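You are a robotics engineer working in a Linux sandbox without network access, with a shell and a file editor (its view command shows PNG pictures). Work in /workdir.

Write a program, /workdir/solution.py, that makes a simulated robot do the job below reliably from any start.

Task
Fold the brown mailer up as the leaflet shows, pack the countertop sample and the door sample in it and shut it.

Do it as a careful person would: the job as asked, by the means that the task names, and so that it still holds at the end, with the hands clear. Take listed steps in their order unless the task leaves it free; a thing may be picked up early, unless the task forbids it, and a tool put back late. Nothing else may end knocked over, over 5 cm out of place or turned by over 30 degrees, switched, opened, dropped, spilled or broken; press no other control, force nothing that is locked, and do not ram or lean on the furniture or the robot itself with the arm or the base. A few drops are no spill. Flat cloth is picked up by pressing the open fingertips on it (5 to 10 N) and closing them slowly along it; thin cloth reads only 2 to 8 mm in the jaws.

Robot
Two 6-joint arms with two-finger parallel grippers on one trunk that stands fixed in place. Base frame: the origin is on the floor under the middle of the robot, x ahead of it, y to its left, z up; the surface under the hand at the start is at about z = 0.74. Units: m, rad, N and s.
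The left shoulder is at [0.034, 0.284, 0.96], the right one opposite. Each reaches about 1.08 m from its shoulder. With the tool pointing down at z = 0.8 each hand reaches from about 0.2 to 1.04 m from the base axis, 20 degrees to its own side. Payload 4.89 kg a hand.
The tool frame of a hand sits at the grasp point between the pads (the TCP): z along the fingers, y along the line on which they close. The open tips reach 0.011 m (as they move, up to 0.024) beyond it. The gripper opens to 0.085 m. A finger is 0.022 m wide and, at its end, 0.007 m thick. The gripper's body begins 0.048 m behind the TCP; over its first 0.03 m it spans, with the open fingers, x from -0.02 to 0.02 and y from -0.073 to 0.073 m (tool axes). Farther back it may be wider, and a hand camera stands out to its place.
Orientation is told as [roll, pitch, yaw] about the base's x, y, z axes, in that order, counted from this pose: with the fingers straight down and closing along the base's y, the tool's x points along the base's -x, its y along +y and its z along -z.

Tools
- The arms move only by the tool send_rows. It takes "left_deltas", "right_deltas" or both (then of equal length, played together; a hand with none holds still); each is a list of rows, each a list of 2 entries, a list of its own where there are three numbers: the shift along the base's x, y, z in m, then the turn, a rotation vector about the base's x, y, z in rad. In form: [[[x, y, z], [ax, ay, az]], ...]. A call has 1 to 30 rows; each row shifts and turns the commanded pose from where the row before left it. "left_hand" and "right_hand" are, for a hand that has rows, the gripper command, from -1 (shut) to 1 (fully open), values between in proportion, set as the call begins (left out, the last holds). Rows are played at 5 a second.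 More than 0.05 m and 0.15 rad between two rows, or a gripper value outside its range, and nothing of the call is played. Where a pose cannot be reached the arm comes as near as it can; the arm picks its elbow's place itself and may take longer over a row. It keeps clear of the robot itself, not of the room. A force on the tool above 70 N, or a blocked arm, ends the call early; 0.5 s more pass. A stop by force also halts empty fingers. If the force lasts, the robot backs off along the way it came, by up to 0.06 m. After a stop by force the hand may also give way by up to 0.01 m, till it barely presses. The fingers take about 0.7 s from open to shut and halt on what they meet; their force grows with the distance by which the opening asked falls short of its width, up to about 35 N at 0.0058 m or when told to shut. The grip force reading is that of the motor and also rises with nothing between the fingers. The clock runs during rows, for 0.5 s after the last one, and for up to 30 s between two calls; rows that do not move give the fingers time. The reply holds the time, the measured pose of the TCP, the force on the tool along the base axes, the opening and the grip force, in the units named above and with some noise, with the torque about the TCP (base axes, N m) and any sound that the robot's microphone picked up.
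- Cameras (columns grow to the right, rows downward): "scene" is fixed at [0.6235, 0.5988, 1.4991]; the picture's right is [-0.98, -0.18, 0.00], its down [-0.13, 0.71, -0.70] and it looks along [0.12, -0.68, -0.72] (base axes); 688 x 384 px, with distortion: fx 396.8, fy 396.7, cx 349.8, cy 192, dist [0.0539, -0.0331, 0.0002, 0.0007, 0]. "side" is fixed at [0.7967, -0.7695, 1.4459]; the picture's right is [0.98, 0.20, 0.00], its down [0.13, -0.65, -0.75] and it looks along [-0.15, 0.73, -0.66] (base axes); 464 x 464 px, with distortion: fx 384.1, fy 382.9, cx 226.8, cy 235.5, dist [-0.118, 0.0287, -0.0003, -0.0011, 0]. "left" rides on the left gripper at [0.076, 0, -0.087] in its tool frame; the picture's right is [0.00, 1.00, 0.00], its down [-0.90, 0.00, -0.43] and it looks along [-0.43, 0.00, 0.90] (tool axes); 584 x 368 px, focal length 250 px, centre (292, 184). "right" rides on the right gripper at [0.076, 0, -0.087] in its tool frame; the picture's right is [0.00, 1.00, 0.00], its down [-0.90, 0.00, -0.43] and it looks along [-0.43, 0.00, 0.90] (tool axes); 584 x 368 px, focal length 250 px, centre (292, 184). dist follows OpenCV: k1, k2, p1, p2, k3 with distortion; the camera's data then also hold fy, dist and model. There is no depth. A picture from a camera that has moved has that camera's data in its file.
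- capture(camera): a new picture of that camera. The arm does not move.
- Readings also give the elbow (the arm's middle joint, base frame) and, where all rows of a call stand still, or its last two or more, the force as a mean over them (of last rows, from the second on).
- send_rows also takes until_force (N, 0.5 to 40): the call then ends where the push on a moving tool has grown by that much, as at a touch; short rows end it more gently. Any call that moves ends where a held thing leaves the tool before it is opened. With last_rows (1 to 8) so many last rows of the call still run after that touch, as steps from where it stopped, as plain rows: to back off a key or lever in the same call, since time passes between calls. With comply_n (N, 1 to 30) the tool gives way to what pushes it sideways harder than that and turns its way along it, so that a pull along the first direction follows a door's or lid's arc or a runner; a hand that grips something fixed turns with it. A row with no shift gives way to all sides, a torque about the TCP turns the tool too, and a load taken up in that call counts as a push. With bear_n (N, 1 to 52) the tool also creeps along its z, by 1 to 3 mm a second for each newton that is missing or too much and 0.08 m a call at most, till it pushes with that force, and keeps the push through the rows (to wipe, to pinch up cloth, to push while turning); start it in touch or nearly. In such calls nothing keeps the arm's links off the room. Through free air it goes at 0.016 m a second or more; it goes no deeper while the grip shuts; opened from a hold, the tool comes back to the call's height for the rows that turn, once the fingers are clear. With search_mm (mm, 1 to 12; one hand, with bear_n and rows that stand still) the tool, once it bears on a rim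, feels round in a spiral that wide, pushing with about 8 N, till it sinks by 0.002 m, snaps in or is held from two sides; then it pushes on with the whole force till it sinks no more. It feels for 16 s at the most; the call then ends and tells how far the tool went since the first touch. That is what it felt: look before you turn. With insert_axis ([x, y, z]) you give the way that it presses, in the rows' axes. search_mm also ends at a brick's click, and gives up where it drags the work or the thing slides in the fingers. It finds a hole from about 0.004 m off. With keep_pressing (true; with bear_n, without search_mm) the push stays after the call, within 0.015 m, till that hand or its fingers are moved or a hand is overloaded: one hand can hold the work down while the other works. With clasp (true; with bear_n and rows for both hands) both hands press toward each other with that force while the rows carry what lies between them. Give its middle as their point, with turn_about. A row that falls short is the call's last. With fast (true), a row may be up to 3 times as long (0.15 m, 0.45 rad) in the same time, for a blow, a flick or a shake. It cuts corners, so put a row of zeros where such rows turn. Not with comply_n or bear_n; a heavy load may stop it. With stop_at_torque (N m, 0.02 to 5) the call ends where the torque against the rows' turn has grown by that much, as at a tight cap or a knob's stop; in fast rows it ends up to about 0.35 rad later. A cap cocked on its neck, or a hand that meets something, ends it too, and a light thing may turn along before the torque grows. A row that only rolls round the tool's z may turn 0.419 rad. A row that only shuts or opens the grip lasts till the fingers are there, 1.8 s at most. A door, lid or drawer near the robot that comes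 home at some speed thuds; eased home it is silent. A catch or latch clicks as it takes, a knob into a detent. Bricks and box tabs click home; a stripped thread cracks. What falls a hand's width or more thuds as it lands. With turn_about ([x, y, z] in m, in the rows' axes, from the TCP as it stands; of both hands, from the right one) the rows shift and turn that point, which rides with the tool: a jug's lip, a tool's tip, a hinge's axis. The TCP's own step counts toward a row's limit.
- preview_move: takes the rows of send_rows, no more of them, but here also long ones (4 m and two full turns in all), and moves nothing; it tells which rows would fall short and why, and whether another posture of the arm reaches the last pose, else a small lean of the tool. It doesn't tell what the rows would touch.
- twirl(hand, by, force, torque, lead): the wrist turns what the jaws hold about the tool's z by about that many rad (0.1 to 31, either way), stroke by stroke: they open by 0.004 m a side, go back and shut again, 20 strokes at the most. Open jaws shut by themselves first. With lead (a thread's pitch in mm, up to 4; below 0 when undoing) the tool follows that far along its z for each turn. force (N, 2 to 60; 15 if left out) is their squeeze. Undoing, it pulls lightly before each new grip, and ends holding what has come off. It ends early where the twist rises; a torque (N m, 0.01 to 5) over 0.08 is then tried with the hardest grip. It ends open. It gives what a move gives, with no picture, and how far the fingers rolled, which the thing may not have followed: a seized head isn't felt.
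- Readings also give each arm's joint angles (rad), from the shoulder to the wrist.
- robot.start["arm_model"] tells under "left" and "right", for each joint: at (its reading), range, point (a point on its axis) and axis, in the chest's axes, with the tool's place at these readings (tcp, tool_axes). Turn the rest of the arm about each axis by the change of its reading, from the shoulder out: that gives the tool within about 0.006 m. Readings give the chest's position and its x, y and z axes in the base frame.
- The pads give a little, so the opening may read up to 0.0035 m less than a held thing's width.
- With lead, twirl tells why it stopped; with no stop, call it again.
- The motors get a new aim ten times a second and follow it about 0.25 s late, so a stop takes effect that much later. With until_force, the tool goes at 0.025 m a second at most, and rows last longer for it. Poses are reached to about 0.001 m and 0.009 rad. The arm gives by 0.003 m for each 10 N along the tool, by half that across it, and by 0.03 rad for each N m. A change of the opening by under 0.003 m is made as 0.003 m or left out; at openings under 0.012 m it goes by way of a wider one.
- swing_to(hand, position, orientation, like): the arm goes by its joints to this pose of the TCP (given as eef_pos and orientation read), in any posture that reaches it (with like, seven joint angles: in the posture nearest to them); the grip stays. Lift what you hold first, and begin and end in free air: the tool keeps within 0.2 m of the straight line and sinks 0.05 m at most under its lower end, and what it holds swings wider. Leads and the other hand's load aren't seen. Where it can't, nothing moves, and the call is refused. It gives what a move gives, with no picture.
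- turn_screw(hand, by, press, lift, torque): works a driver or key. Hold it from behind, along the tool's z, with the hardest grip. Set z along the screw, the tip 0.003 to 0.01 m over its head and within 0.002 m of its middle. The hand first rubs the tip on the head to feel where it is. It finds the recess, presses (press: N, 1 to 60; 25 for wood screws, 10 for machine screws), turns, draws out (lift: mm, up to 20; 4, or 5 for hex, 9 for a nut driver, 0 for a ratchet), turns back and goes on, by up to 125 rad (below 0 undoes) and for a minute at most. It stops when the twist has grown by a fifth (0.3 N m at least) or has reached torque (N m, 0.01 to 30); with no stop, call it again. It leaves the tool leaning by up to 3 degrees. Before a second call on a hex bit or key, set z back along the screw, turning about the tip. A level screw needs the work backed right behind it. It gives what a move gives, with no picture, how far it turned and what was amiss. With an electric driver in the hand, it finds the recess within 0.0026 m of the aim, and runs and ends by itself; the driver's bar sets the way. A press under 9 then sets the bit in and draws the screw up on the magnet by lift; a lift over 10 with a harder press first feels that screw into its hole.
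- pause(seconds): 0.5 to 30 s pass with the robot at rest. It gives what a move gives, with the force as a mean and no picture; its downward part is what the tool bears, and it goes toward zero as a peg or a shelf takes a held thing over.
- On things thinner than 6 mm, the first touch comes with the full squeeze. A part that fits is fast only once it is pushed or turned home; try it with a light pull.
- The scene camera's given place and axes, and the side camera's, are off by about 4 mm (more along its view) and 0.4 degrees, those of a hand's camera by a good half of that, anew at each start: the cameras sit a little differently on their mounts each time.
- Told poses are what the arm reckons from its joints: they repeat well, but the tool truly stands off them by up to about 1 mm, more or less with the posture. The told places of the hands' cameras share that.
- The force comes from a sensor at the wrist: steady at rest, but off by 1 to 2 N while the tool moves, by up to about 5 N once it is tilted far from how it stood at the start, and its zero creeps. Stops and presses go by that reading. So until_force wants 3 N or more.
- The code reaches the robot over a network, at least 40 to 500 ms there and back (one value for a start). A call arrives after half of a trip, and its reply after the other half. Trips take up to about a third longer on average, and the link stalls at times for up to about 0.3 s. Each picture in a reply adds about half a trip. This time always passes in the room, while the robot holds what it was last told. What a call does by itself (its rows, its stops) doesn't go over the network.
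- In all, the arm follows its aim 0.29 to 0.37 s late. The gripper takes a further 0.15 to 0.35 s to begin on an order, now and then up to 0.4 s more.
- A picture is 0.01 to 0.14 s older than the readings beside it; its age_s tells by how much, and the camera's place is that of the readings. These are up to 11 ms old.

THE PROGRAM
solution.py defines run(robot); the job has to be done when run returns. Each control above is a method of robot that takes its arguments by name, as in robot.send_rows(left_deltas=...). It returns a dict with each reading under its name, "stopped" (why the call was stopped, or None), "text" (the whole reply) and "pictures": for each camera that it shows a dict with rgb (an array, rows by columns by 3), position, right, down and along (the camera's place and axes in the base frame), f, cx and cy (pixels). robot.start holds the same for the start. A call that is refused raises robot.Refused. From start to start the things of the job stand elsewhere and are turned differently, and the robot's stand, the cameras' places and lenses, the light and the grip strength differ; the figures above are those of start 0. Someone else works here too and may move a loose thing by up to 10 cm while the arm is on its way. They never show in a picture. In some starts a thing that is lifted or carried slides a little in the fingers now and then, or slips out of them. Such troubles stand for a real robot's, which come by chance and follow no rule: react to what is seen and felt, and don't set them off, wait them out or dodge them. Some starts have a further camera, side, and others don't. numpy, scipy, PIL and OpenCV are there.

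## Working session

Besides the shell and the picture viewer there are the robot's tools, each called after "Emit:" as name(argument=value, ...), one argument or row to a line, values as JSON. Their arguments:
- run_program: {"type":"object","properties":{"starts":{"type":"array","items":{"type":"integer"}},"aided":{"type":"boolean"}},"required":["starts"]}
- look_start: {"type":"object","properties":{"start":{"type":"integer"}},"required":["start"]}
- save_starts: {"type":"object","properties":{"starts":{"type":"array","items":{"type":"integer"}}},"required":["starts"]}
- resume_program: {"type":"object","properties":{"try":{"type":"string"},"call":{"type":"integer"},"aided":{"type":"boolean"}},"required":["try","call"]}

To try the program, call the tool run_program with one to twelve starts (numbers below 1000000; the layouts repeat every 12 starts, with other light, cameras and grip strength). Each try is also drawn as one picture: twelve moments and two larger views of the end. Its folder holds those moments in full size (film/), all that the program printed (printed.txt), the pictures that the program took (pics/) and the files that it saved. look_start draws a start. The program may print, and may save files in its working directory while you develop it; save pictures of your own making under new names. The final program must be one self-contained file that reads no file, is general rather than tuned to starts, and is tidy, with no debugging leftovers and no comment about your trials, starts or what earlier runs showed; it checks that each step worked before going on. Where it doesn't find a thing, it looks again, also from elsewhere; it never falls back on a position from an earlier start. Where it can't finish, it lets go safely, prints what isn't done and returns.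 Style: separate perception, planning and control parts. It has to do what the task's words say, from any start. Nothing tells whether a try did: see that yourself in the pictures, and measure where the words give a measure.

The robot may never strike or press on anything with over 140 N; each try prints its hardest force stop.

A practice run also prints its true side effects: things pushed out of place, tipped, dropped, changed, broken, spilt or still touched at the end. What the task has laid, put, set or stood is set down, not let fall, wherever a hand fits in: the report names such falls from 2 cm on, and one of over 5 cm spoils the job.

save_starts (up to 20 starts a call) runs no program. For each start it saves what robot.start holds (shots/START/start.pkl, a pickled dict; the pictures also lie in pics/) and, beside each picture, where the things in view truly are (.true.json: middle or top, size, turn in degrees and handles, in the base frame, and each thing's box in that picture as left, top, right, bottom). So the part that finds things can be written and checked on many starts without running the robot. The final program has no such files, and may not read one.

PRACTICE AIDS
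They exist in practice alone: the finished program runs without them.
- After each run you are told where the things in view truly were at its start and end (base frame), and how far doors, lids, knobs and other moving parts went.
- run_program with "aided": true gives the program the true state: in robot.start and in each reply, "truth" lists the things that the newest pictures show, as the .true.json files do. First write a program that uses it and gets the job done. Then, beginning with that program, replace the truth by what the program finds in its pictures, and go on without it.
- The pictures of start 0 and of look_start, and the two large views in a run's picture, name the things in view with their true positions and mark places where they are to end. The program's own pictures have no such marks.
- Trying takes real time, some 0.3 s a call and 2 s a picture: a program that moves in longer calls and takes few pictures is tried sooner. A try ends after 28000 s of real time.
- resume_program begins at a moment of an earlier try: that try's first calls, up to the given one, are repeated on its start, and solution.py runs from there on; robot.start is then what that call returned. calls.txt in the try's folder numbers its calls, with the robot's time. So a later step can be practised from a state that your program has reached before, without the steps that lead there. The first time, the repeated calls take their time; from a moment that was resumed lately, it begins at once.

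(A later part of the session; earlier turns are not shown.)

```bash
cd /workdir; cat src/4_control.py
```

```text
# ======================================================================================
# Control
# ======================================================================================

class Arms:
    """Plays tool paths on the robot and keeps track of the commanded poses."""

    def __init__(self, robot):
        self.robot, self.reply = robot, robot.start
        self.aim, self.clicks, self.carrier = {}, 0, None
        self.settle(*HANDS)

    def pose(self, hand):
        turn = Rotation.from_euler("xyz", self.reply[hand + "_orientation"]).as_matrix()
        return Pose(vec(*self.reply[hand + "_eef_pos"]) * 1000, turn @ DOWN)

    def force(self, hand):
        return vec(*self.reply[hand + "_wrist_force"])

    def opening(self, hand):
        return self.reply[hand + "_opening"] * 1000

    def joints(self):
        return {hand: np.degrees(self.reply[hand + "_joint angles"]) for hand in HANDS}

    def settle(self, *hands):
        """Count further moves from where the hands are now."""
        for hand in hands:
            self.aim[hand] = self.pose(hand)

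    def picture(self, camera):
        return self.robot.capture(camera=camera)["pictures"][camera]

    def move_both(self, paths, openings=None, step=45, turn=8, **options):
        """Follow {hand: [poses]}; tells whether a touch that was asked for ended the move."""
        rows = path_rows({hand: self.aim[hand] for hand in paths}, paths, step, turn)
        grips = {hand + "_hand": opening / (FULL_OPENING / 2) - 1
                 for hand, opening in (openings or {}).items()}
        false_alarms = 0
        while rows:
            batch, rows = rows[:30], rows[30:]
            self.send(batch, {**grips, **options})
            stop = self.reply["stopped"]
            if stop:
                self.settle(*paths)
            if self.carrier and self.opening(self.carrier) < SAMPLE[1] - 8:
                self.carrier = None
                raise Trouble("the sample is not in the fingers")
            if not stop:
                continue
            if "until_force" in options and "left the tool" not in stop:
                return True
            false_alarms += 1
            if "left the tool" not in stop or false_alarms > 3:
                raise Trouble("the arm was stopped: " + stop)
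            gaps = [sum(np.linalg.norm(row[h].p - self.aim[h].p) for h in paths) for row in batch]
            rest = batch[min(int(np.argmin(gaps)) + 1, len(batch) - 1):] + rows
            rows = path_rows({hand: self.aim[hand] for hand in paths},
                             {hand: [row[hand] for row in rest] for hand in paths}, 45, 8)
        return False

    def send(self, rows, options):
        deltas = {hand + "_deltas": [] for hand in rows[0]}
        for row in rows:
            for hand, pose in row.items():
                last, self.aim[hand] = self.aim[hand], pose
                deltas[hand + "_deltas"].append([((pose.p - last.p) / 1000).tolist(),
                                                 turn_between(last.R, pose.R).tolist()])
        self.reply = self.robot.send_rows(**deltas, **options)
        self.clicks += sum(line.count("click") for line in self.reply["text"].splitlines()
                           if line.startswith("heard"))
        if "out of reach" in self.reply["text"]:
            self.settle(*rows[0])
            raise Trouble("a pose was out of reach")

    def move(self, hand, *poses, opening=None, **options):
        return self.move_both({hand: poses}, None if opening is None else {hand: opening}, **options)

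    def wait(self, hand, rows=3, **options):
        self.move(hand, *[self.aim[hand]] * rows, **options)

    def grip(self, openings):
        self.move_both({hand: [self.aim[hand]] * 3 for hand in openings}, openings)

    def press(self, hand, newtons, direction=-UP, rows=6, **options):
        self.wait(hand, rows, bear_n=newtons, insert_axis=direction.tolist(), **options)
        self.settle(hand)

    def hold_down(self, hand, newtons=30):
        """Pin the work to the table, without a sideways push that would make it creep."""
        before = self.force(hand)
        self.press(hand, newtons, keep_pressing=True)
        for _ in range(3):
            sideways = (self.force(hand) - before) * (1, 1, 0)
            if np.linalg.norm(sideways) < 2:
                break
            eased = self.aim[hand]
            self.move(hand, *[Pose(eased.p + 0.3 * sideways, eased.R)] * 3, bear_n=newtons,
                      keep_pressing=True, insert_axis=[0, 0, -1])
            self.settle(hand)
        if self.force(hand)[2] - before[2] < newtons / 2:
            raise Trouble("nothing was there to hold down")

    def lift_off(self, hand, height=15):
        """End a press; the robot's own aim lies about a centimetre under the tool."""
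        self.settle(hand)
        self.move(hand, raised(self.aim[hand], height + 10), step=8)
        self.settle(hand)


class Skills:
    """The hand work on the mailer.  Each skill starts and ends with the hands in free air."""

    def __init__(self, arms, table):
        self.arms, self.table = arms, table

    def shift(self, box, hand, u, v, z, **options):
        self.arms.move(hand, box.shifted(self.arms.aim[hand], u, v, z), **options)

    def pinch_card(self, *hands):
        self.arms.grip({hand: 0 for hand in hands})
        if not all(1.2 < self.arms.opening(hand) < 7 for hand in hands):
            raise Trouble("the fingers missed the card")

    # ---- Moving the flat blank ----

    def slide_blank(self, stroke):
        arms = self.arms
        arms.move_both(stroke.above, {hand: 0 for hand in HANDS})
        arms.move_both({hand: [raised(poses[0], 14)] for hand, poses in stroke.down.items()}, step=25)
        if arms.move_both(stroke.down, step=4, until_force=6):
            raise Trouble("a finger came down on something")
        arms.move_both({hand: poses[:1] for hand, poses in stroke.along.items()}, step=4)
        arms.move_both(stroke.along, step=14, turn=4)
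        arms.move_both({hand: poses[:1] for hand, poses in stroke.away.items()}, step=4)
        arms.move_both({hand: poses[1:] for hand, poses in stroke.away.items()})

    # ---- Front and back wall ----

    @staticmethod
    def behind_wall(box, end, angle, radius, v, R):
        """Fingertips on the outer face of the back (end 1) or front (end -1) wall."""
        along, normal = vec(end * cos(angle), 0, sin(angle)), vec(end * sin(angle), 0, -cos(angle))
        return box.tips_against(vec(end * HALF_U, v, CARD / 2) + radius * along, normal, R)

    def raise_back(self, box):
        """Tip the blank over the table's edge, get a finger under the lid and swing it up."""
        arms, presser, scoop = self.arms, pointing(0, 55), pointing(-88, 20, -90)

        def press(u, z):
            return box.tips_over(u, -10, z, presser, FULL_OPENING)

        arms.move_both({"right": [press(-108, 60), press(-108, 8)],
                        "left": [box.tips_over(265, 130, 130, scoop), box.tips_over(270, 110, 36, scoop)]},
                       {"right": FULL_OPENING, "left": 0})
        arms.move("right", press(-108, CARD - 0.345 * (edge_u(self.table, box, -10) + 113)), step=4)
        arms.move("left", box.tips_over(265, 52, 36, scoop), step=20)
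        arms.move("right", press(-108, 15), step=5)
        arms.move("right", press(-5, 30), step=30)
        arms.move("right", press(-5, 4), step=8)
        arms.hold_down("right")
        arms.move("left", *[self.behind_wall(box, 1, a, 208, 52, scoop) for a in np.linspace(20, 125, 18)])
        arms.move("left", *[self.behind_wall(box, 1, a, 208, 52, scoop) for a in np.linspace(125, 45, 10)])
        self.shift(box, "left", 0, 130, 40)
        arms.lift_off("right", 40)

    def raise_front(self, box):
        """Lift the overhanging front wall from below."""
        arms, R = self.arms, pointing(-25, 55)
        arms.move_both({"left": [box.tips_over(-150, 130, 150, pointing(-25, 70)), box.tips_over(-160, 70, 40, R)],
                        "right": [box.tips_over(0, -60, 120, DOWN, 85), box.tips_over(15, -35, 30, DOWN, 85)]},
                       {"right": FULL_OPENING, "left": 0})
        arms.move("right", box.tips_over(15, -35, 4, DOWN, 85), step=10)
        arms.hold_down("right")
        arms.move("left", box.tips_over(-150, 55, -28, R), box.tips_over(-128, 50, -28, R), step=20)
        arms.move("left", *[self.behind_wall(box, -1, a, 48, 50, R) for a in np.linspace(0, 95, 6)])
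        arms.move("left", *[self.behind_wall(box, -1, a, 48, 50, R) for a in np.linspace(90, 30, 3)])
        self.shift(box, "left", -20, 10, 60)
        arms.lift_off("right", 15)
        self.shift(box, "right", 0, 0, 80)

    def crease_walls(self, box, ends):
        """Bend the walls far over, so that they spring back to about upright."""
        arms, holder = self.arms, rx(12) @ rz(90) @ DOWN
        arms.move_both({"right": [box.tips_over(20, -195, 90, holder, 70)],
                        "left": [box.tips_over(-60, 220, 150, pointing(-70, 60, -70))]}, {"right": 70, "left": 0})
        arms.move("right", box.tips_over(20, -195, 4, holder, 70), step=25)
        arms.hold_down("right")
        if 1 in ends:
            def back(angle, radius=54):
                R = pointing(-135, np.interp(angle, (70, 130), (24, 65)), -90)
                return self.behind_wall(box, 1, angle, radius, 55, R)

            arms.move("left", box.tips_over(100, 215, 90, pointing(-110, 45, -90)),
                      box.shifted(back(43, 50), 20, 120, 15), back(43, 50))
            self.overbend(box, 1, back, 45)
            self.shift(box, "left", 15, 130, 20)
            arms.move("left", box.tips_over(100, 215, 110, pointing(-110, 55, -90)),
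                      box.tips_over(-80, 200, 120, pointing(-50, 60, -40)))
        if -1 in ends:
            def front(angle, radius=54):
                R = pointing(-25, np.interp(angle, (60, 130), (45, 60)))
                return self.behind_wall(box, -1, angle, radius, 30, R)

            arms.move("left", box.shifted(front(35), -30, 20, 40), box.shifted(front(35), -15, 0, 0), front(35))
            self.overbend(box, -1, front, 35)
            self.shift(box, "left", -20, 20, 60)
        arms.lift_off("right", 15)
        self.shift(box, "right", -20, 0, 110)

    def overbend(self, box, end, at, start):
        self.arms.move("left", *[at(angle) for angle in np.linspace(start, 138, 6)])
        for newtons in (30, 34):
            self.arms.press("left", newtons, box.axes @ vec(-end * sin(30), 0, -cos(30)), rows=8)
        self.arms.move("left", at(125, 52), step=15)
        self.arms.settle("left")
        self.arms.move("left", *[at(angle, 50) for angle in np.linspace(120, 70, 4)])

    def straighten_back(self, box):
        """Nudge the back wall upright by the wing; a worked crease stays where it is put."""
        def at(angle):
            return self.behind_wall(box, 1, angle, 130, 105, pointing(-125, 30, -90))

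        self.arms.move("left", box.shifted(at(58), -60, 85, 0), box.shifted(at(58), 0, 70, 0), at(58))
        self.arms.move("left", at(70), at(82))
        self.arms.move("left", at(92), step=8)
        self.arms.move("left", at(80), box.shifted(at(80), 0, 75, 0))

    def straighten_front(self, box):
        def at(angle):
            return self.behind_wall(box, -1, angle, 54, 45, pointing(-60, 45, -90))

        self.arms.move("left", box.tips_over(-20, 200, 110, pointing(-85, 45, -90)),
                       box.shifted(at(58), -20, 60, 40), at(58))
        self.arms.move("left", at(78))
        self.arms.move("left", at(89), step=4)
        self.arms.move("left", at(70), box.shifted(at(70), -10, 120, 30))

    # ---- Ears and side walls ----

    def pin_base(self, box, worker):
        """The other hand stands on the base, away from the side that is worked on."""
        arms, holder, side, R = self.arms, OTHER[worker], SIDE[worker], ry(-10) @ DOWN

        def hold(u, v, z):
            return box.tips_over(u, -side * v, z, R, 34)

        arms.move_both({worker: [box.tips_over(-15, side * 190, 110, pointing(-side * 90, 50, -side * 90))],
                        holder: [hold(-20, 70, 140)]}, {worker: 0, holder: 34})
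        arms.move(holder, hold(-12, 33, 100), hold(0, 33, 40))
        arms.move(holder, hold(5, 33, 4), step=15)
        arms.hold_down(holder)

    def unpin_base(self, box, worker):
        holder = OTHER[worker]
        self.arms.lift_off(holder)
        above = box.shifted(self.arms.aim[holder], -15, 0, 80)
        self.arms.move(holder, above, box.shifted(above, 0, 0, 10), box.shifted(above, -10, -SIDE[worker] * 110, 40))

    def fold_ear(self, box, hand, end):
        """Sweep an ear round till it lies on its wall; it springs back to about square."""
        side, wall = SIDE[hand], box.folds["back wall" if end > 0 else "front wall"]
        up, inward = vec(end * cos(wall), 0, sin(wall)), vec(-end * sin(wall), 0, cos(wall))
        outward = vec(0, side, 0)

        def at(angle):
            azimuth = -side * (90 + end * np.interp(angle, (0, 60, 130), (15, 0, -15)))
            point = (vec(end * HALF_U, side * 94, CARD / 2) + 24 * up
                     + 40 * (cos(angle) * outward + sin(angle) * inward))
            return box.tips_against(point, sin(angle) * outward - cos(angle) * inward,
                                    pointing(azimuth, 45, -side * 90))

        self.arms.move(hand, box.shifted(at(-45), 0, side * 30, 60), at(-45))
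        self.arms.move(hand, *[at(a) for a in np.r_[np.linspace(-45, 100, 11), np.linspace(110, 175, 11)]])
        self.arms.move(hand, *[at(a) for a in np.linspace(175, 75, 6)], box.shifted(at(75), 0, side * 45, 25))

    def roll_side(self, box, hand):
        """Lift the side flap with one finger, then wrap it over the ears between both."""
        arms, side, opening = self.arms, SIDE[hand], 46

        def upper_finger(u, v, z, R):
            toward = R[:, 1] * (1 if R[1, 1] * side < 0 else -1)
            return box.tips_at(vec(u, side * v, z) - toward * (opening + FINGER_THICKNESS) / 2, R, opening)

        def lift(angle):
            R = pointing(-side * np.interp(angle, (35, 80), (72, 90)), np.interp(angle, (60, 90), (22, 15)),
                         -side * 90)
            radius = np.interp(angle, (0, 90), (117, 112))
            u = np.interp(angle, (35, 85), (edge_u(self.table, box, side * 225) - 26, -3))
            return upper_finger(u, HALF_V + radius * cos(angle) + 4 * sin(angle),
                                CARD / 2 + radius * sin(angle) - 4 * cos(angle), R)

        def wrap_over(v, z):
            dip = max(15, np.degrees(np.arcsin(min(1, (102 - v) / 49.5))))
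            return upper_finger(-3, v, z, pointing(-side * 90, dip, -side * 90))

        def astride(v, z, width):
            return box.tips_at((0, side * v, z), DOWN, width)

        arms.move(hand, box.shifted(lift(-10), -35, 0, 120), opening=opening)
        arms.move(hand, box.shifted(lift(-10), -35, 0, 0))
        arms.move(hand, lift(-10), step=20)
        arms.move(hand, *[lift(angle) for angle in np.linspace(0, 88, 9)])
        arms.move(hand, *[wrap_over(*p) for p in ((93, 111), (85, 108), (77, 102), (70, 96), (65, 89), (61, 81))],
                  turn=5)
        self.unpin_base(box, hand)
        arms.move(hand, *[wrap_over(*p) for p in ((58, 70), (56, 60), (54, 50), (53, 36))], step=8, turn=5)
        arms.move(hand, astride(79, 24, opening), step=10)
        arms.move(hand, astride(82, 7, 36), opening=36, step=4)
        arms.move(hand, astride(88, 7, 36), opening=24, step=2)
        arms.move(hand, astride(94, 7, 0), opening=0, step=2)
        if not 6 < arms.opening(hand) < 14:
            raise Trouble("the side wall is not between the fingers")
        arms.press(hand, 30, rows=10)
        arms.grip({hand: 28})
        arms.settle(hand)
        self.shift(box, hand, 0, 0, 90)
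        arms.settle(hand)

    def seat_tabs(self, box, hand):
        """Press on the wall's top till its tabs are in their slots."""
        def over(z):
            return box.tips_at((5, SIDE[hand] * 93, z), DOWN)

        self.arms.move(hand, over(95), opening=0)
        self.arms.move(hand, over(72), step=8)
        self.arms.press(hand, 18, rows=8)
        self.arms.lift_off(hand, 25)

    def slide_box(self, box, hand, goal):
        """Take the box by a side wall and slide it."""
        def astride(place, z):
            return place.tips_at((0, SIDE[hand] * 94, z), DOWN)

        self.arms.move(hand, astride(box, 95), opening=32)
        self.arms.move(hand, astride(box, 25), step=30)
        self.arms.grip({hand: 0})
        if not 6 < self.arms.opening(hand) < 14:
            raise Trouble("the side wall is not between the fingers")
        self.arms.move(hand, astride(goal, 26), step=15, turn=3)
        self.arms.grip({hand: 30})
        self.arms.move(hand, astride(goal, 110))

    # ---- Lid ----

    @staticmethod
    def lid_frame(lid):
        """The lid's hinge and axes: x its outer normal, z from the hinge to the flap."""
        return Pose(vec(HALF_U + 0.5, 0, WALL + CARD / 2), ry(-lid))

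    def flap_frame(self, lid, flap):
        hinge, axes = self.lid_frame(lid)
        return Pose(hinge + axes[:, 2] * LID, ry(-lid - flap))

    @staticmethod
    def lid_tilt(box):
        return box.folds["lid"] + box.folds["back wall"] - 90

    def crease_flap(self, box):
        """Bend the tuck flap over in the right hand while the left holds the box."""
        arms, holder, lid = self.arms, rx(-25) @ DOWN, self.lid_tilt(box)

        def at(flap):
            hinge, axes = self.flap_frame(lid, flap)
            return box.tips_at(hinge + axes @ vec(0, -20, 16), axes @ rz(90) @ DOWN)

        start = box.folds["tuck flap"]
        arms.move_both({"right": [box.shifted(backed_off(at(start), 65), -80, -30, 0), backed_off(at(start), 65)],
                        "left": [box.tips_over(-10, 150, 150, holder), box.tips_over(-10, 97, 85, holder)]},
                       {"right": 40, "left": 0})
        arms.move("left", box.tips_over(-10, 97, 70, holder), step=8)
        arms.hold_down("left", 12)
        arms.move("right", at(start), step=25)
        self.pinch_card("right")
        arms.move("right", *[at(flap) for flap in np.linspace(start, 84, 12)[1:]])
        arms.move("right", *[at(flap) for flap in np.linspace(84, 45, 6)[1:]])
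        arms.grip({"right": 25})
        arms.move("right", backed_off(at(45), 60), step=20)
        arms.lift_off("left", 30)

    def on_wing(self, box, hand, wing, lid):
        side, (hinge, axes) = SIDE[hand], self.lid_frame(lid)
        swing = rz(side * wing)
        return box.tips_at(hinge + axes @ (vec(0, side * 86.5, 70) + swing @ vec(0, side * 33, 0)),
                           axes @ swing @ rx(-side * 26) @ rz(-side * 90) @ DOWN)

    def fold_wings(self, box):
        """Take both wings, turn them in and bring the lid down till they dip into the box."""
        arms, lid = self.arms, self.lid_tilt(box)
        first = {hand: box.folds[hand + " wing"] for hand in HANDS}

        def both(stages, back=0):
            return {hand: [backed_off(self.on_wing(box, hand, first[hand] + share * (92 - first[hand]), tilt), back)
                           for share, tilt in stages] for hand in HANDS}

        arms.move_both({hand: [box.shifted(poses[0], -90, 0, 20)] for hand, poses in both([(0, lid)], 60).items()},
                       {hand: 40 for hand in HANDS})
        arms.move_both(both([(0, lid)], 58), step=25)
        arms.move_both(both([(0, lid)]), step=25)
        self.pinch_card(*HANDS)
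        arms.move_both(both([(share, lid) for share in np.linspace(0, 1, 13)[1:]]))
        arms.move_both(both([(1, tilt) for tilt in np.linspace(lid, 45, 8)[1:]]))

    def leave_wing(self, box, hand):
        at = self.on_wing(box, hand, 90, 45)
        self.arms.move(hand, at, at, at, opening=18)
        self.arms.move(hand, backed_off(at, 50), step=20)
        self.shift(box, hand, 0, SIDE[hand] * 100, 10)

    def astride_crease(self, box, lid, flap, reach):
        """Pose and opening with one fingertip on the lid and the other on the flap."""
        hinge, axes = self.lid_frame(lid)
        on_lid = hinge + axes @ vec(CARD / 2, -25, LID - 50)
        hinge, axes = self.flap_frame(lid, flap)
        on_flap = hinge + axes @ vec(CARD / 2, -25, reach)
        opening, y = np.linalg.norm(on_flap - on_lid), unit(on_flap - on_lid)
        z = vec(-y[2], 0, y[0])
        return box.tips_at((on_lid + on_flap) / 2, np.c_[np.cross(y, z), y, z], opening), opening

    def tuck_flap(self, box, holding_wings):
        """Fold the flap in under the lid and lower both till the flap is behind the front wall."""
        arms = self.arms
        if holding_wings:
            self.leave_wing(box, "right")
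        pose, opening = self.astride_crease(box, 45, 50, 38)
        arms.move("right", box.tips_over(-50, -170, 200, pointing(30, 70, -40), opening), backed_off(pose, 40),
                  opening=opening)
        arms.move("right", pose, step=15)
        if holding_wings:
            self.leave_wing(box, "left")
        R = pointing(-115, 40, -90)
        fence = box.tips_against(vec(HALF_U + 1, -5, 25), vec(1, 0, 0), R)
        arms.move("left", box.tips_over(-20, 220, 170, pointing(-100, 50, -90)), box.tips_over(100, 200, 90, R),
                  box.shifted(fence, 34, 90, 20), box.shifted(fence, 24, 0, 0), opening=0)
        arms.move("left", fence, step=10)
        for stage in ((47, 62, 38), (49, 76, 38), (51, 90, 38), (54, 104, 37), (55, 115, 34), (61, 115, 34),
                      (66, 113, 34), (70, 108, 34)):
            pose, opening = self.astride_crease(box, *stage)
            before = arms.force("right")
            arms.move("right", pose, opening=opening, step=4, turn=2.3)
            if np.linalg.norm(arms.force("right") - before) > 15:
                raise Trouble("the flap caught on something")
        arms.grip({"right": min(opening + 20, FULL_OPENING)})
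        self.shift(box, "right", -5, 0, 60)
        arms.move("left", box.shifted(fence, 24, 0, 0), box.shifted(fence, 34, 90, 20), box.tips_over(100, 200, 110, R))

    def press_lid(self, box):
        def at(lid):
            hinge, axes = self.lid_frame(lid)
            return box.tips_against(hinge + axes[:, 2] * 100, axes[:, 0], pointing(0, 80))

        first = min(self.lid_tilt(box) - 5, 80)
        self.arms.move("right", raised(at(first), 50), opening=0)
        self.arms.move("right", at(first), step=20)
        if self.arms.move("right", *[at(lid) for lid in np.linspace(first, 88, 5)[1:]], step=5, until_force=18):
            raise Trouble("the lid does not go down")
        self.arms.press("right", 12, rows=8)
        self.arms.lift_off("right", 30)

    # ---- Samples ----

    def take(self, hand, pose):
        self.arms.move(hand, raised(pose, 50), raised(pose, 26), opening=GRASP_OPENING, step=25)
        if self.arms.move(hand, pose, step=5, until_force=8):
            raise Trouble("a finger came down on something")
        self.arms.grip({hand: 0})
        if abs(self.arms.opening(hand) - SAMPLE[1] + 1) > 4:
            raise Trouble("the fingers missed the sample")
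        self.arms.carrier = hand
        self.arms.move(hand, raised(pose, 32), step=12)

    def set_down(self, hand, pose):
        """Lower the sample till it rests, let go and draw the fingers up."""
        arms = self.arms
        if arms.move(hand, raised(pose, 0.5), step=5, until_force=9) and arms.pose(hand).p[2] > pose.p[2] + 14:
            arms.move(hand, raised(arms.aim[hand], 20), step=10)
            raise Trouble("something is in the sample's way")
        arms.carrier = None
        arms.grip({hand: SAMPLE[1] + 8})
        arms.move(hand, raised(arms.aim[hand], 40), step=20)

    def push_aside(self, box, hand, sample):
        """Push a sample in the box toward the far side wall, to make room for the next."""
        side, R = SIDE[hand], ry(-13) @ DOWN
        v = side * box.local(sample.origin)[1]

        def at(across, z):
            return box.tips_at((0, side * across, z), R)

        self.arms.move(hand, at(v + 44, 50), opening=0)
        self.arms.move(hand, at(v + 44, 10), step=20)
        self.arms.move(hand, at(-20, 10), step=8)
        self.arms.move(hand, at(-10, 12), at(-10, 12), box.shifted(at(-10, 100), -15, 0, 0))
```

```bash
cd /workdir; cat src/5_job.py
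```

```text
# ======================================================================================
# The job
# ======================================================================================

TABLE_HEIGHT = 740
WALLS = {1: "back wall", -1: "front wall"}
EARS = {1: "back ear", -1: "front ear"}
SQUARE = {name: 90.0 for name in PANELS if name.endswith(("wall", "top", "ear"))}


class Job:
    """Does the steps in the leaflet's order and looks after each whether it worked."""

    def __init__(self, robot):
        self.robot, self.arms, self.reach = robot, Arms(robot), Reach(robot.start)
        self.mounts = {hand: np.zeros(6) for hand in HANDS}
        self.box = self.table = self.skills = None
        self.samples = {}

    # ---- Looking ----

    def view(self, hand):
        return View(self.arms.picture(hand), self.mounts[hand], self.arms.pose(hand), self.arms.opening(hand))

    def views_from(self, poses):
        self.arms.move_both({hand: [pose] * 2 for hand, pose in poses.items()}, {hand: FULL_OPENING for hand in poses})
        return [self.view(hand) for hand in poses]

    def look(self, expected=None, **sight):
        """Find the mailer anew; expected gives the creases that have just been worked."""
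        guess = self.box.folded(expected or {})
        frame = Frame(guess.world(BLANK_MIDDLE) - self.table.frame.axes @ BLANK_MIDDLE, self.table.frame.yaw)
        views = self.views_from({hand: view_pose(frame, hand, **sight) for hand in HANDS})
        self.box = self.read_mailer(views, guess, expected or {})
        return views

    def read_mailer(self, views, guess, expected):
        return refine_mailer(views, guess, {name: 8 for name in expected})[0]

    def find_blank(self):
        for x, y in ((540, 30), (640, 200), (640, -170)):
            views = self.views_from({hand: Pose(vec(x, y + side * 220, TABLE_HEIGHT + 340), ry(-8) @ DOWN)
                                     for hand, side in SIDE.items()})
            blank, fit = spot_blank(views, TABLE_HEIGHT)
            if share_supported(fit) > 0.42:
                return blank, views
        raise Trouble("the flat mailer was not found")

    def survey(self):
        """Find the blank, the table and the samples, and calibrate the cameras on the way."""
        arms = self.arms
        blank, views = self.find_blank()
        x, y, _ = blank.world(BLANK_MIDDLE)
        for roll, apart in ((80, 210), (-80, 170)):
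            views += self.views_from({hand: Pose(vec(min(x, 720), y + side * apart, TABLE_HEIGHT + 310),
                                                 rz(side * roll) @ DOWN) for hand, side in SIDE.items()})
        frame = Frame((min(x, 720) - 50, y, TABLE_HEIGHT), 0)
        views += self.views_from({hand: view_pose(frame, hand) for hand in HANDS})
        middle = Frame(blank.world((15, 0, 0)), 0)
        arms.move_both({hand: [middle.tips_at((0, side * 105, z), DOWN) for z in (60, 14)]
                        for hand, side in SIDE.items()}, {hand: 0 for hand in HANDS})
        felt = {}
        for hand in HANDS:
            if not arms.move(hand, raised(arms.aim[hand], -35), step=2.5, until_force=5):
                raise Trouble("the table was not felt")
            felt[hand] = arms.pose(hand).p[2] - tip_length(0) - CARD
        for hand in HANDS:
            arms.lift_off(hand, 20)
        height = np.mean(list(felt.values()))
        self.box, fit = calibrate(views, self.mounts, Mailer((*blank.origin[:2], height), blank.yaw))
        edge = find_table_edge(views[2:6], self.box)
        if share_supported(fit) < 0.7 or edge is None:
            raise Trouble("the pictures of the blank and the table do not agree")
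        self.samples = spot_samples(views, edge)
        self.table = map_table(views, edge, self.box, self.samples.values(),
                               {hand: z - height for hand, z in felt.items()})
        self.skills = Skills(arms, self.table)

    def find_sample(self, name):
        """Search the table for a sample from several places."""
        frame = Frame(self.table.frame.world((0, self.table.frame.local(self.box.origin)[1], 0)), self.table.frame.yaw)
        for u, v, pitch in ((60, 250, 8), (170, 230, 0), (-20, 330, 15), (120, 150, 10)):
            views = self.views_from({hand: frame.tips_at((u, side * v, 290), ry(-pitch) @ DOWN)
                                     for hand, side in SIDE.items()})
            found = spot_samples(views, self.table.frame)
            self.samples.update(found)
            if name in found:
                return
        raise Trouble(f"the {name} was not found")

    # ---- Trying ----

    def back_away(self):
        """From wherever a step broke off, get both hands into free air."""
        arms = self.arms
        arms.settle(*HANDS)
        arms.grip({hand: max(arms.opening(hand), min(arms.opening(hand) + 14, 45)) for hand in HANDS
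                   if hand != arms.carrier})
        arms.move_both({hand: [backed_off(arms.aim[hand], 25)] for hand in HANDS}, step=10)
        arms.settle(*HANDS)
        arms.move_both({hand: [backed_off(arms.aim[hand], 60)] for hand in HANDS}, step=20)
        arms.move_both({hand: [raised(arms.aim[hand], max(0, TABLE_HEIGHT + 200 - arms.aim[hand].p[2]))]
                        for hand in HANDS})

    def step(self, what, work, expected, done, tries=3, **sight):
        for _ in range(tries):
            try:
                work()
            except Trouble as trouble:
                print(f"{what}: {trouble}")
                self.back_away()
            self.look(expected, **sight)
            if done(self.box.folds):
                return
        raise Trouble(f"could not {what}")

    # ---- Samples ----

    def detour(self, box, pose, height):
        """Poses that lead from beside the box round the standing wing to a place on the table."""
        u, v, _ = box.local(pose.p)
        wide = np.sign(v) * max(abs(v), 225)
        return [Pose(box.world((-30, np.sign(v) * 215, height)), box.axes @ ry(-13) @ DOWN),
                Pose(box.world((u, wide, height)), pose.R)]

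    def pick(self, name):
        """Look at a sample from close by and take it; gives the grasp and where it lay."""
        for _ in range(4):
            if name not in self.samples:
                self.find_sample(name)
                self.look()
            grasp = self.grasp_for(name)
            hover = backed_off(grasp.pose, HOVER)
            self.arms.move(grasp.hand, *self.detour(self.box, hover, 170), hover, hover, opening=FULL_OPENING)
            seen = spot_samples([self.view(grasp.hand)], self.samples.pop(name), (-160, 160), (-160, 160), 4)
            if name not in seen:
                self.arms.move(grasp.hand, raised(hover, 160))
                continue
            self.samples[name] = seen[name]
            closer = self.grasp_for(name)
            if closer.hand != grasp.hand or np.linalg.norm(closer.pose.p - grasp.pose.p) > 25:
                self.arms.move(grasp.hand, *self.detour(self.box, hover, 170)[::-1])
                continue
            self.arms.move(grasp.hand, raised(closer.pose, 70))
            sample = self.samples.pop(name)
            self.skills.take(closer.hand, closer.pose)
            return closer, sample
        raise Trouble(f"the {name} could not be taken")

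    def grasp_for(self, name):
        others = [sample for other, sample in self.samples.items() if other != name]
        grasp = plan_grasp(self.reach, self.arms.joints(), self.table, self.box, self.samples[name], others)
        if grasp is None:
            raise Trouble(f"there is no way to grip the {name}")
        return grasp

    def park(self, name, avoid):
        grasp, sample = self.pick(name)
        facing = heading(-grasp.pose.R[:, 0])
        sample = Frame(sample.origin, facing + wrap(sample.yaw - facing, 180))
        for place in parking_places(self.table, avoid, sample, list(self.samples.values()))[:40]:
            pose = carried(sample, grasp.pose, place)
            if (room_at(self.table, pose, self.box, list(self.samples.values())) > 5
                    and self.reach.allows(self.arms.joints(), {grasp.hand: [raised(pose, 32), pose]})):
                break
        else:
            place, pose = sample, grasp.pose
        self.arms.move(grasp.hand, raised(pose, 32), step=25)
        self.skills.set_down(grasp.hand, pose)
        self.arms.move(grasp.hand, raised(pose, 130))
        self.samples[name] = place

    def put_in(self, name, first):
        grasp, sample = self.pick(name)
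        arms, box, hand = self.arms, self.box, grasp.hand
        facing = heading(-grasp.pose.R[:, 0])
        sample = Frame(sample.origin, facing + wrap(sample.yaw - facing, 180))
        place = Frame(box.world((3, SIDE[hand] * (-22 if first else 23), CARD)), box.yaw)
        pose = carried(sample, grasp.pose, place)
        beside, out = self.detour(box, grasp.pose, grasp.pose.p[2] - box.origin[2] + 32)
        beside = box.shifted(pose, -14, SIDE[hand] * 215 - box.local(pose.p)[1], 30)
        arms.move(hand, out, beside, beside, step=30)
        self.view(hand)
        arms.move(hand, box.shifted(beside, 0, -SIDE[hand] * 40, 52), box.shifted(pose, -14, 0, 82), raised(pose, 80),
                  step=25)
        self.skills.set_down(hand, pose)
        if first:
            self.skills.push_aside(box, hand, place)
        else:
            self.skills.shift(box, hand, -15, 0, 70)

    # ---- The leaflet's steps ----

    def lay_out(self):
        """Bring the blank to the work place, first taking the samples out of its way."""
        goal = work_place(self.table, self.box)
        for _ in range(10):
            u, v, _ = goal.local(self.box.origin)
            if abs(u) < 3.5 and abs(v) < 15 and abs(wrap(self.box.yaw - goal.yaw)) < 1.3:
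                return
            route = blank_route(self.table, self.box, goal)
            avoid = keep_out(self.table, [self.box] + route)
            try:
                for name in SAMPLE_PLATES:
                    if name not in self.samples:
                        self.find_sample(name)
                    if (footprint(self.table.frame, [outline_of(self.samples[name])]) & avoid).any():
                        self.park(name, avoid)
                self.look()
                route = blank_route(self.table, self.box, goal)
                stroke = plan_stroke(self.reach, self.arms.joints(), self.table, self.box, route)
                if stroke is None:
                    raise Trouble("the blank's corners are out of reach")
                self.skills.slide_blank(stroke)
                self.box = stroke.end
            except Trouble as trouble:
                print(f"lay the blank out: {trouble}")
                self.back_away()
            self.look()
        raise Trouble("could not bring the blank to the table's edge")

    def raise_walls(self):
        skills = self.skills
        self.step("raise the back wall", lambda: skills.raise_back(self.box),
                  {"back wall": 56, "lid": 0}, lambda folds: folds["back wall"] > 46)
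        self.step("raise the front wall", lambda: skills.raise_front(self.box),
                  {"front wall": 48}, lambda folds: folds["front wall"] > 39)
        bent_ears = {f"{hand} {ear}": -14 for hand in HANDS for ear in EARS.values()}
        self.step("crease the front and back wall",
                  lambda: skills.crease_walls(self.box, [end for end in WALLS if self.box.folds[WALLS[end]] < 76]),
                  {"back wall": 82, "front wall": 83, **bent_ears},
                  lambda folds: min(folds[wall] for wall in WALLS.values()) >= 76)

    def fold_ears(self, hand):
        ears = {end: f"{hand} {ear}" for end, ear in EARS.items()}

        def work():
            self.skills.pin_base(self.box, hand)
            for end, ear in ears.items():
                if self.box.folds[ear] < 72:
                    self.skills.fold_ear(self.box, hand, end)
            if hand == "left":
                self.skills.straighten_back(self.box)
                self.skills.straighten_front(self.box)
            self.skills.unpin_base(self.box, hand)

        upright = 85 if hand == "left" else 76
        self.step(f"fold the {hand} ears", work,
                  {**{ear: 87 for ear in ears.values()}, **{wall: upright for wall in WALLS.values()}},
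                  lambda folds: min(folds[ear] for ear in ears.values()) >= 72)

    def roll_side(self, hand):
        def work():
            if self.box.folds[hand + " inner wall"] < 70:
                self.skills.pin_base(self.box, hand)
                self.skills.roll_side(self.box, hand)
            self.skills.seat_tabs(self.box, hand)

        self.step(f"roll the {hand} side wall in", work,
                  {name: 90 for name in SQUARE if not name.startswith(OTHER[hand])},
                  lambda folds: folds[hand + " outer wall"] > 82 and folds[hand + " inner wall"] > 75)

    def draw_in(self):
        """Slide the box fully onto the table."""
        v = self.table.frame.local(self.box.origin)[1]
        goal = Frame(self.table.frame.world((max(90, 650 - self.table.frame.origin[0]), v, 0)), self.table.frame.yaw)

        def work():
            self.skills.slide_box(self.box, "right", goal)
            self.box = Mailer(goal.origin, goal.yaw, self.box.folds)

        self.step("slide the box onto the table", work, {"lid": 0},
                  lambda folds: np.linalg.norm(self.box.origin - goal.origin) < 25)

    def pack(self):
        for first, name in zip((True, False), SAMPLE_PLATES):
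            self.step(f"pack the {name}", lambda: self.put_in(name, first), {"lid": 0}, lambda folds: True)

    def shut(self):
        skills, tall = self.skills, {"target": (20, 0, 100), "distance": 380, "pitch": 22}
        self.look({"lid": 0, "tuck flap": 0, "left wing": 0, "right wing": 0}, **tall)
        self.step("crease the tuck flap", lambda: skills.crease_flap(self.box),
                  {"tuck flap": 42, "lid": 0}, lambda folds: folds["tuck flap"] > 27, **tall)

        def tuck():
            skills.fold_wings(self.box)
            skills.tuck_flap(self.box, True)

        self.step("tuck the wings and the flap in", tuck,
                  {"lid": 66, "tuck flap": 103, "left wing": 89, "right wing": 89},
                  lambda folds: folds["lid"] > 61 and folds["lid"] + folds["tuck flap"] > 160, tries=1)
        self.step("shut the lid", lambda: skills.press_lid(self.box), {"lid": 90, "tuck flap": 89},
                  lambda folds: folds["lid"] > 86)

    def stages(self):
        return [("find the mailer", self.survey),
                ("lay the blank at the table's edge", self.lay_out),
                ("raise the front and back wall", self.raise_walls),
                ("fold the right ears", lambda: self.fold_ears("right")),
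                ("fold the left ears", lambda: self.fold_ears("left")),
                ("roll the left side", lambda: self.roll_side("left")),
                ("roll the right side", lambda: self.roll_side("right")),
                ("slide the box onto the table", self.draw_in),
                ("pack the samples", self.pack),
                ("shut the lid", self.shut)]

    def run(self):
        stages = self.stages()
        for k, (_, stage) in enumerate(stages):
            try:
                stage()
            except (Trouble, self.robot.Refused) as trouble:
                print(f"Stopped: {trouble}.")
                print("Not done: " + "; ".join(name for name, _ in stages[k:]) + ".")
                return
        print("The mailer is folded, packed and shut.")


def run(robot):
    Job(robot).run()
```

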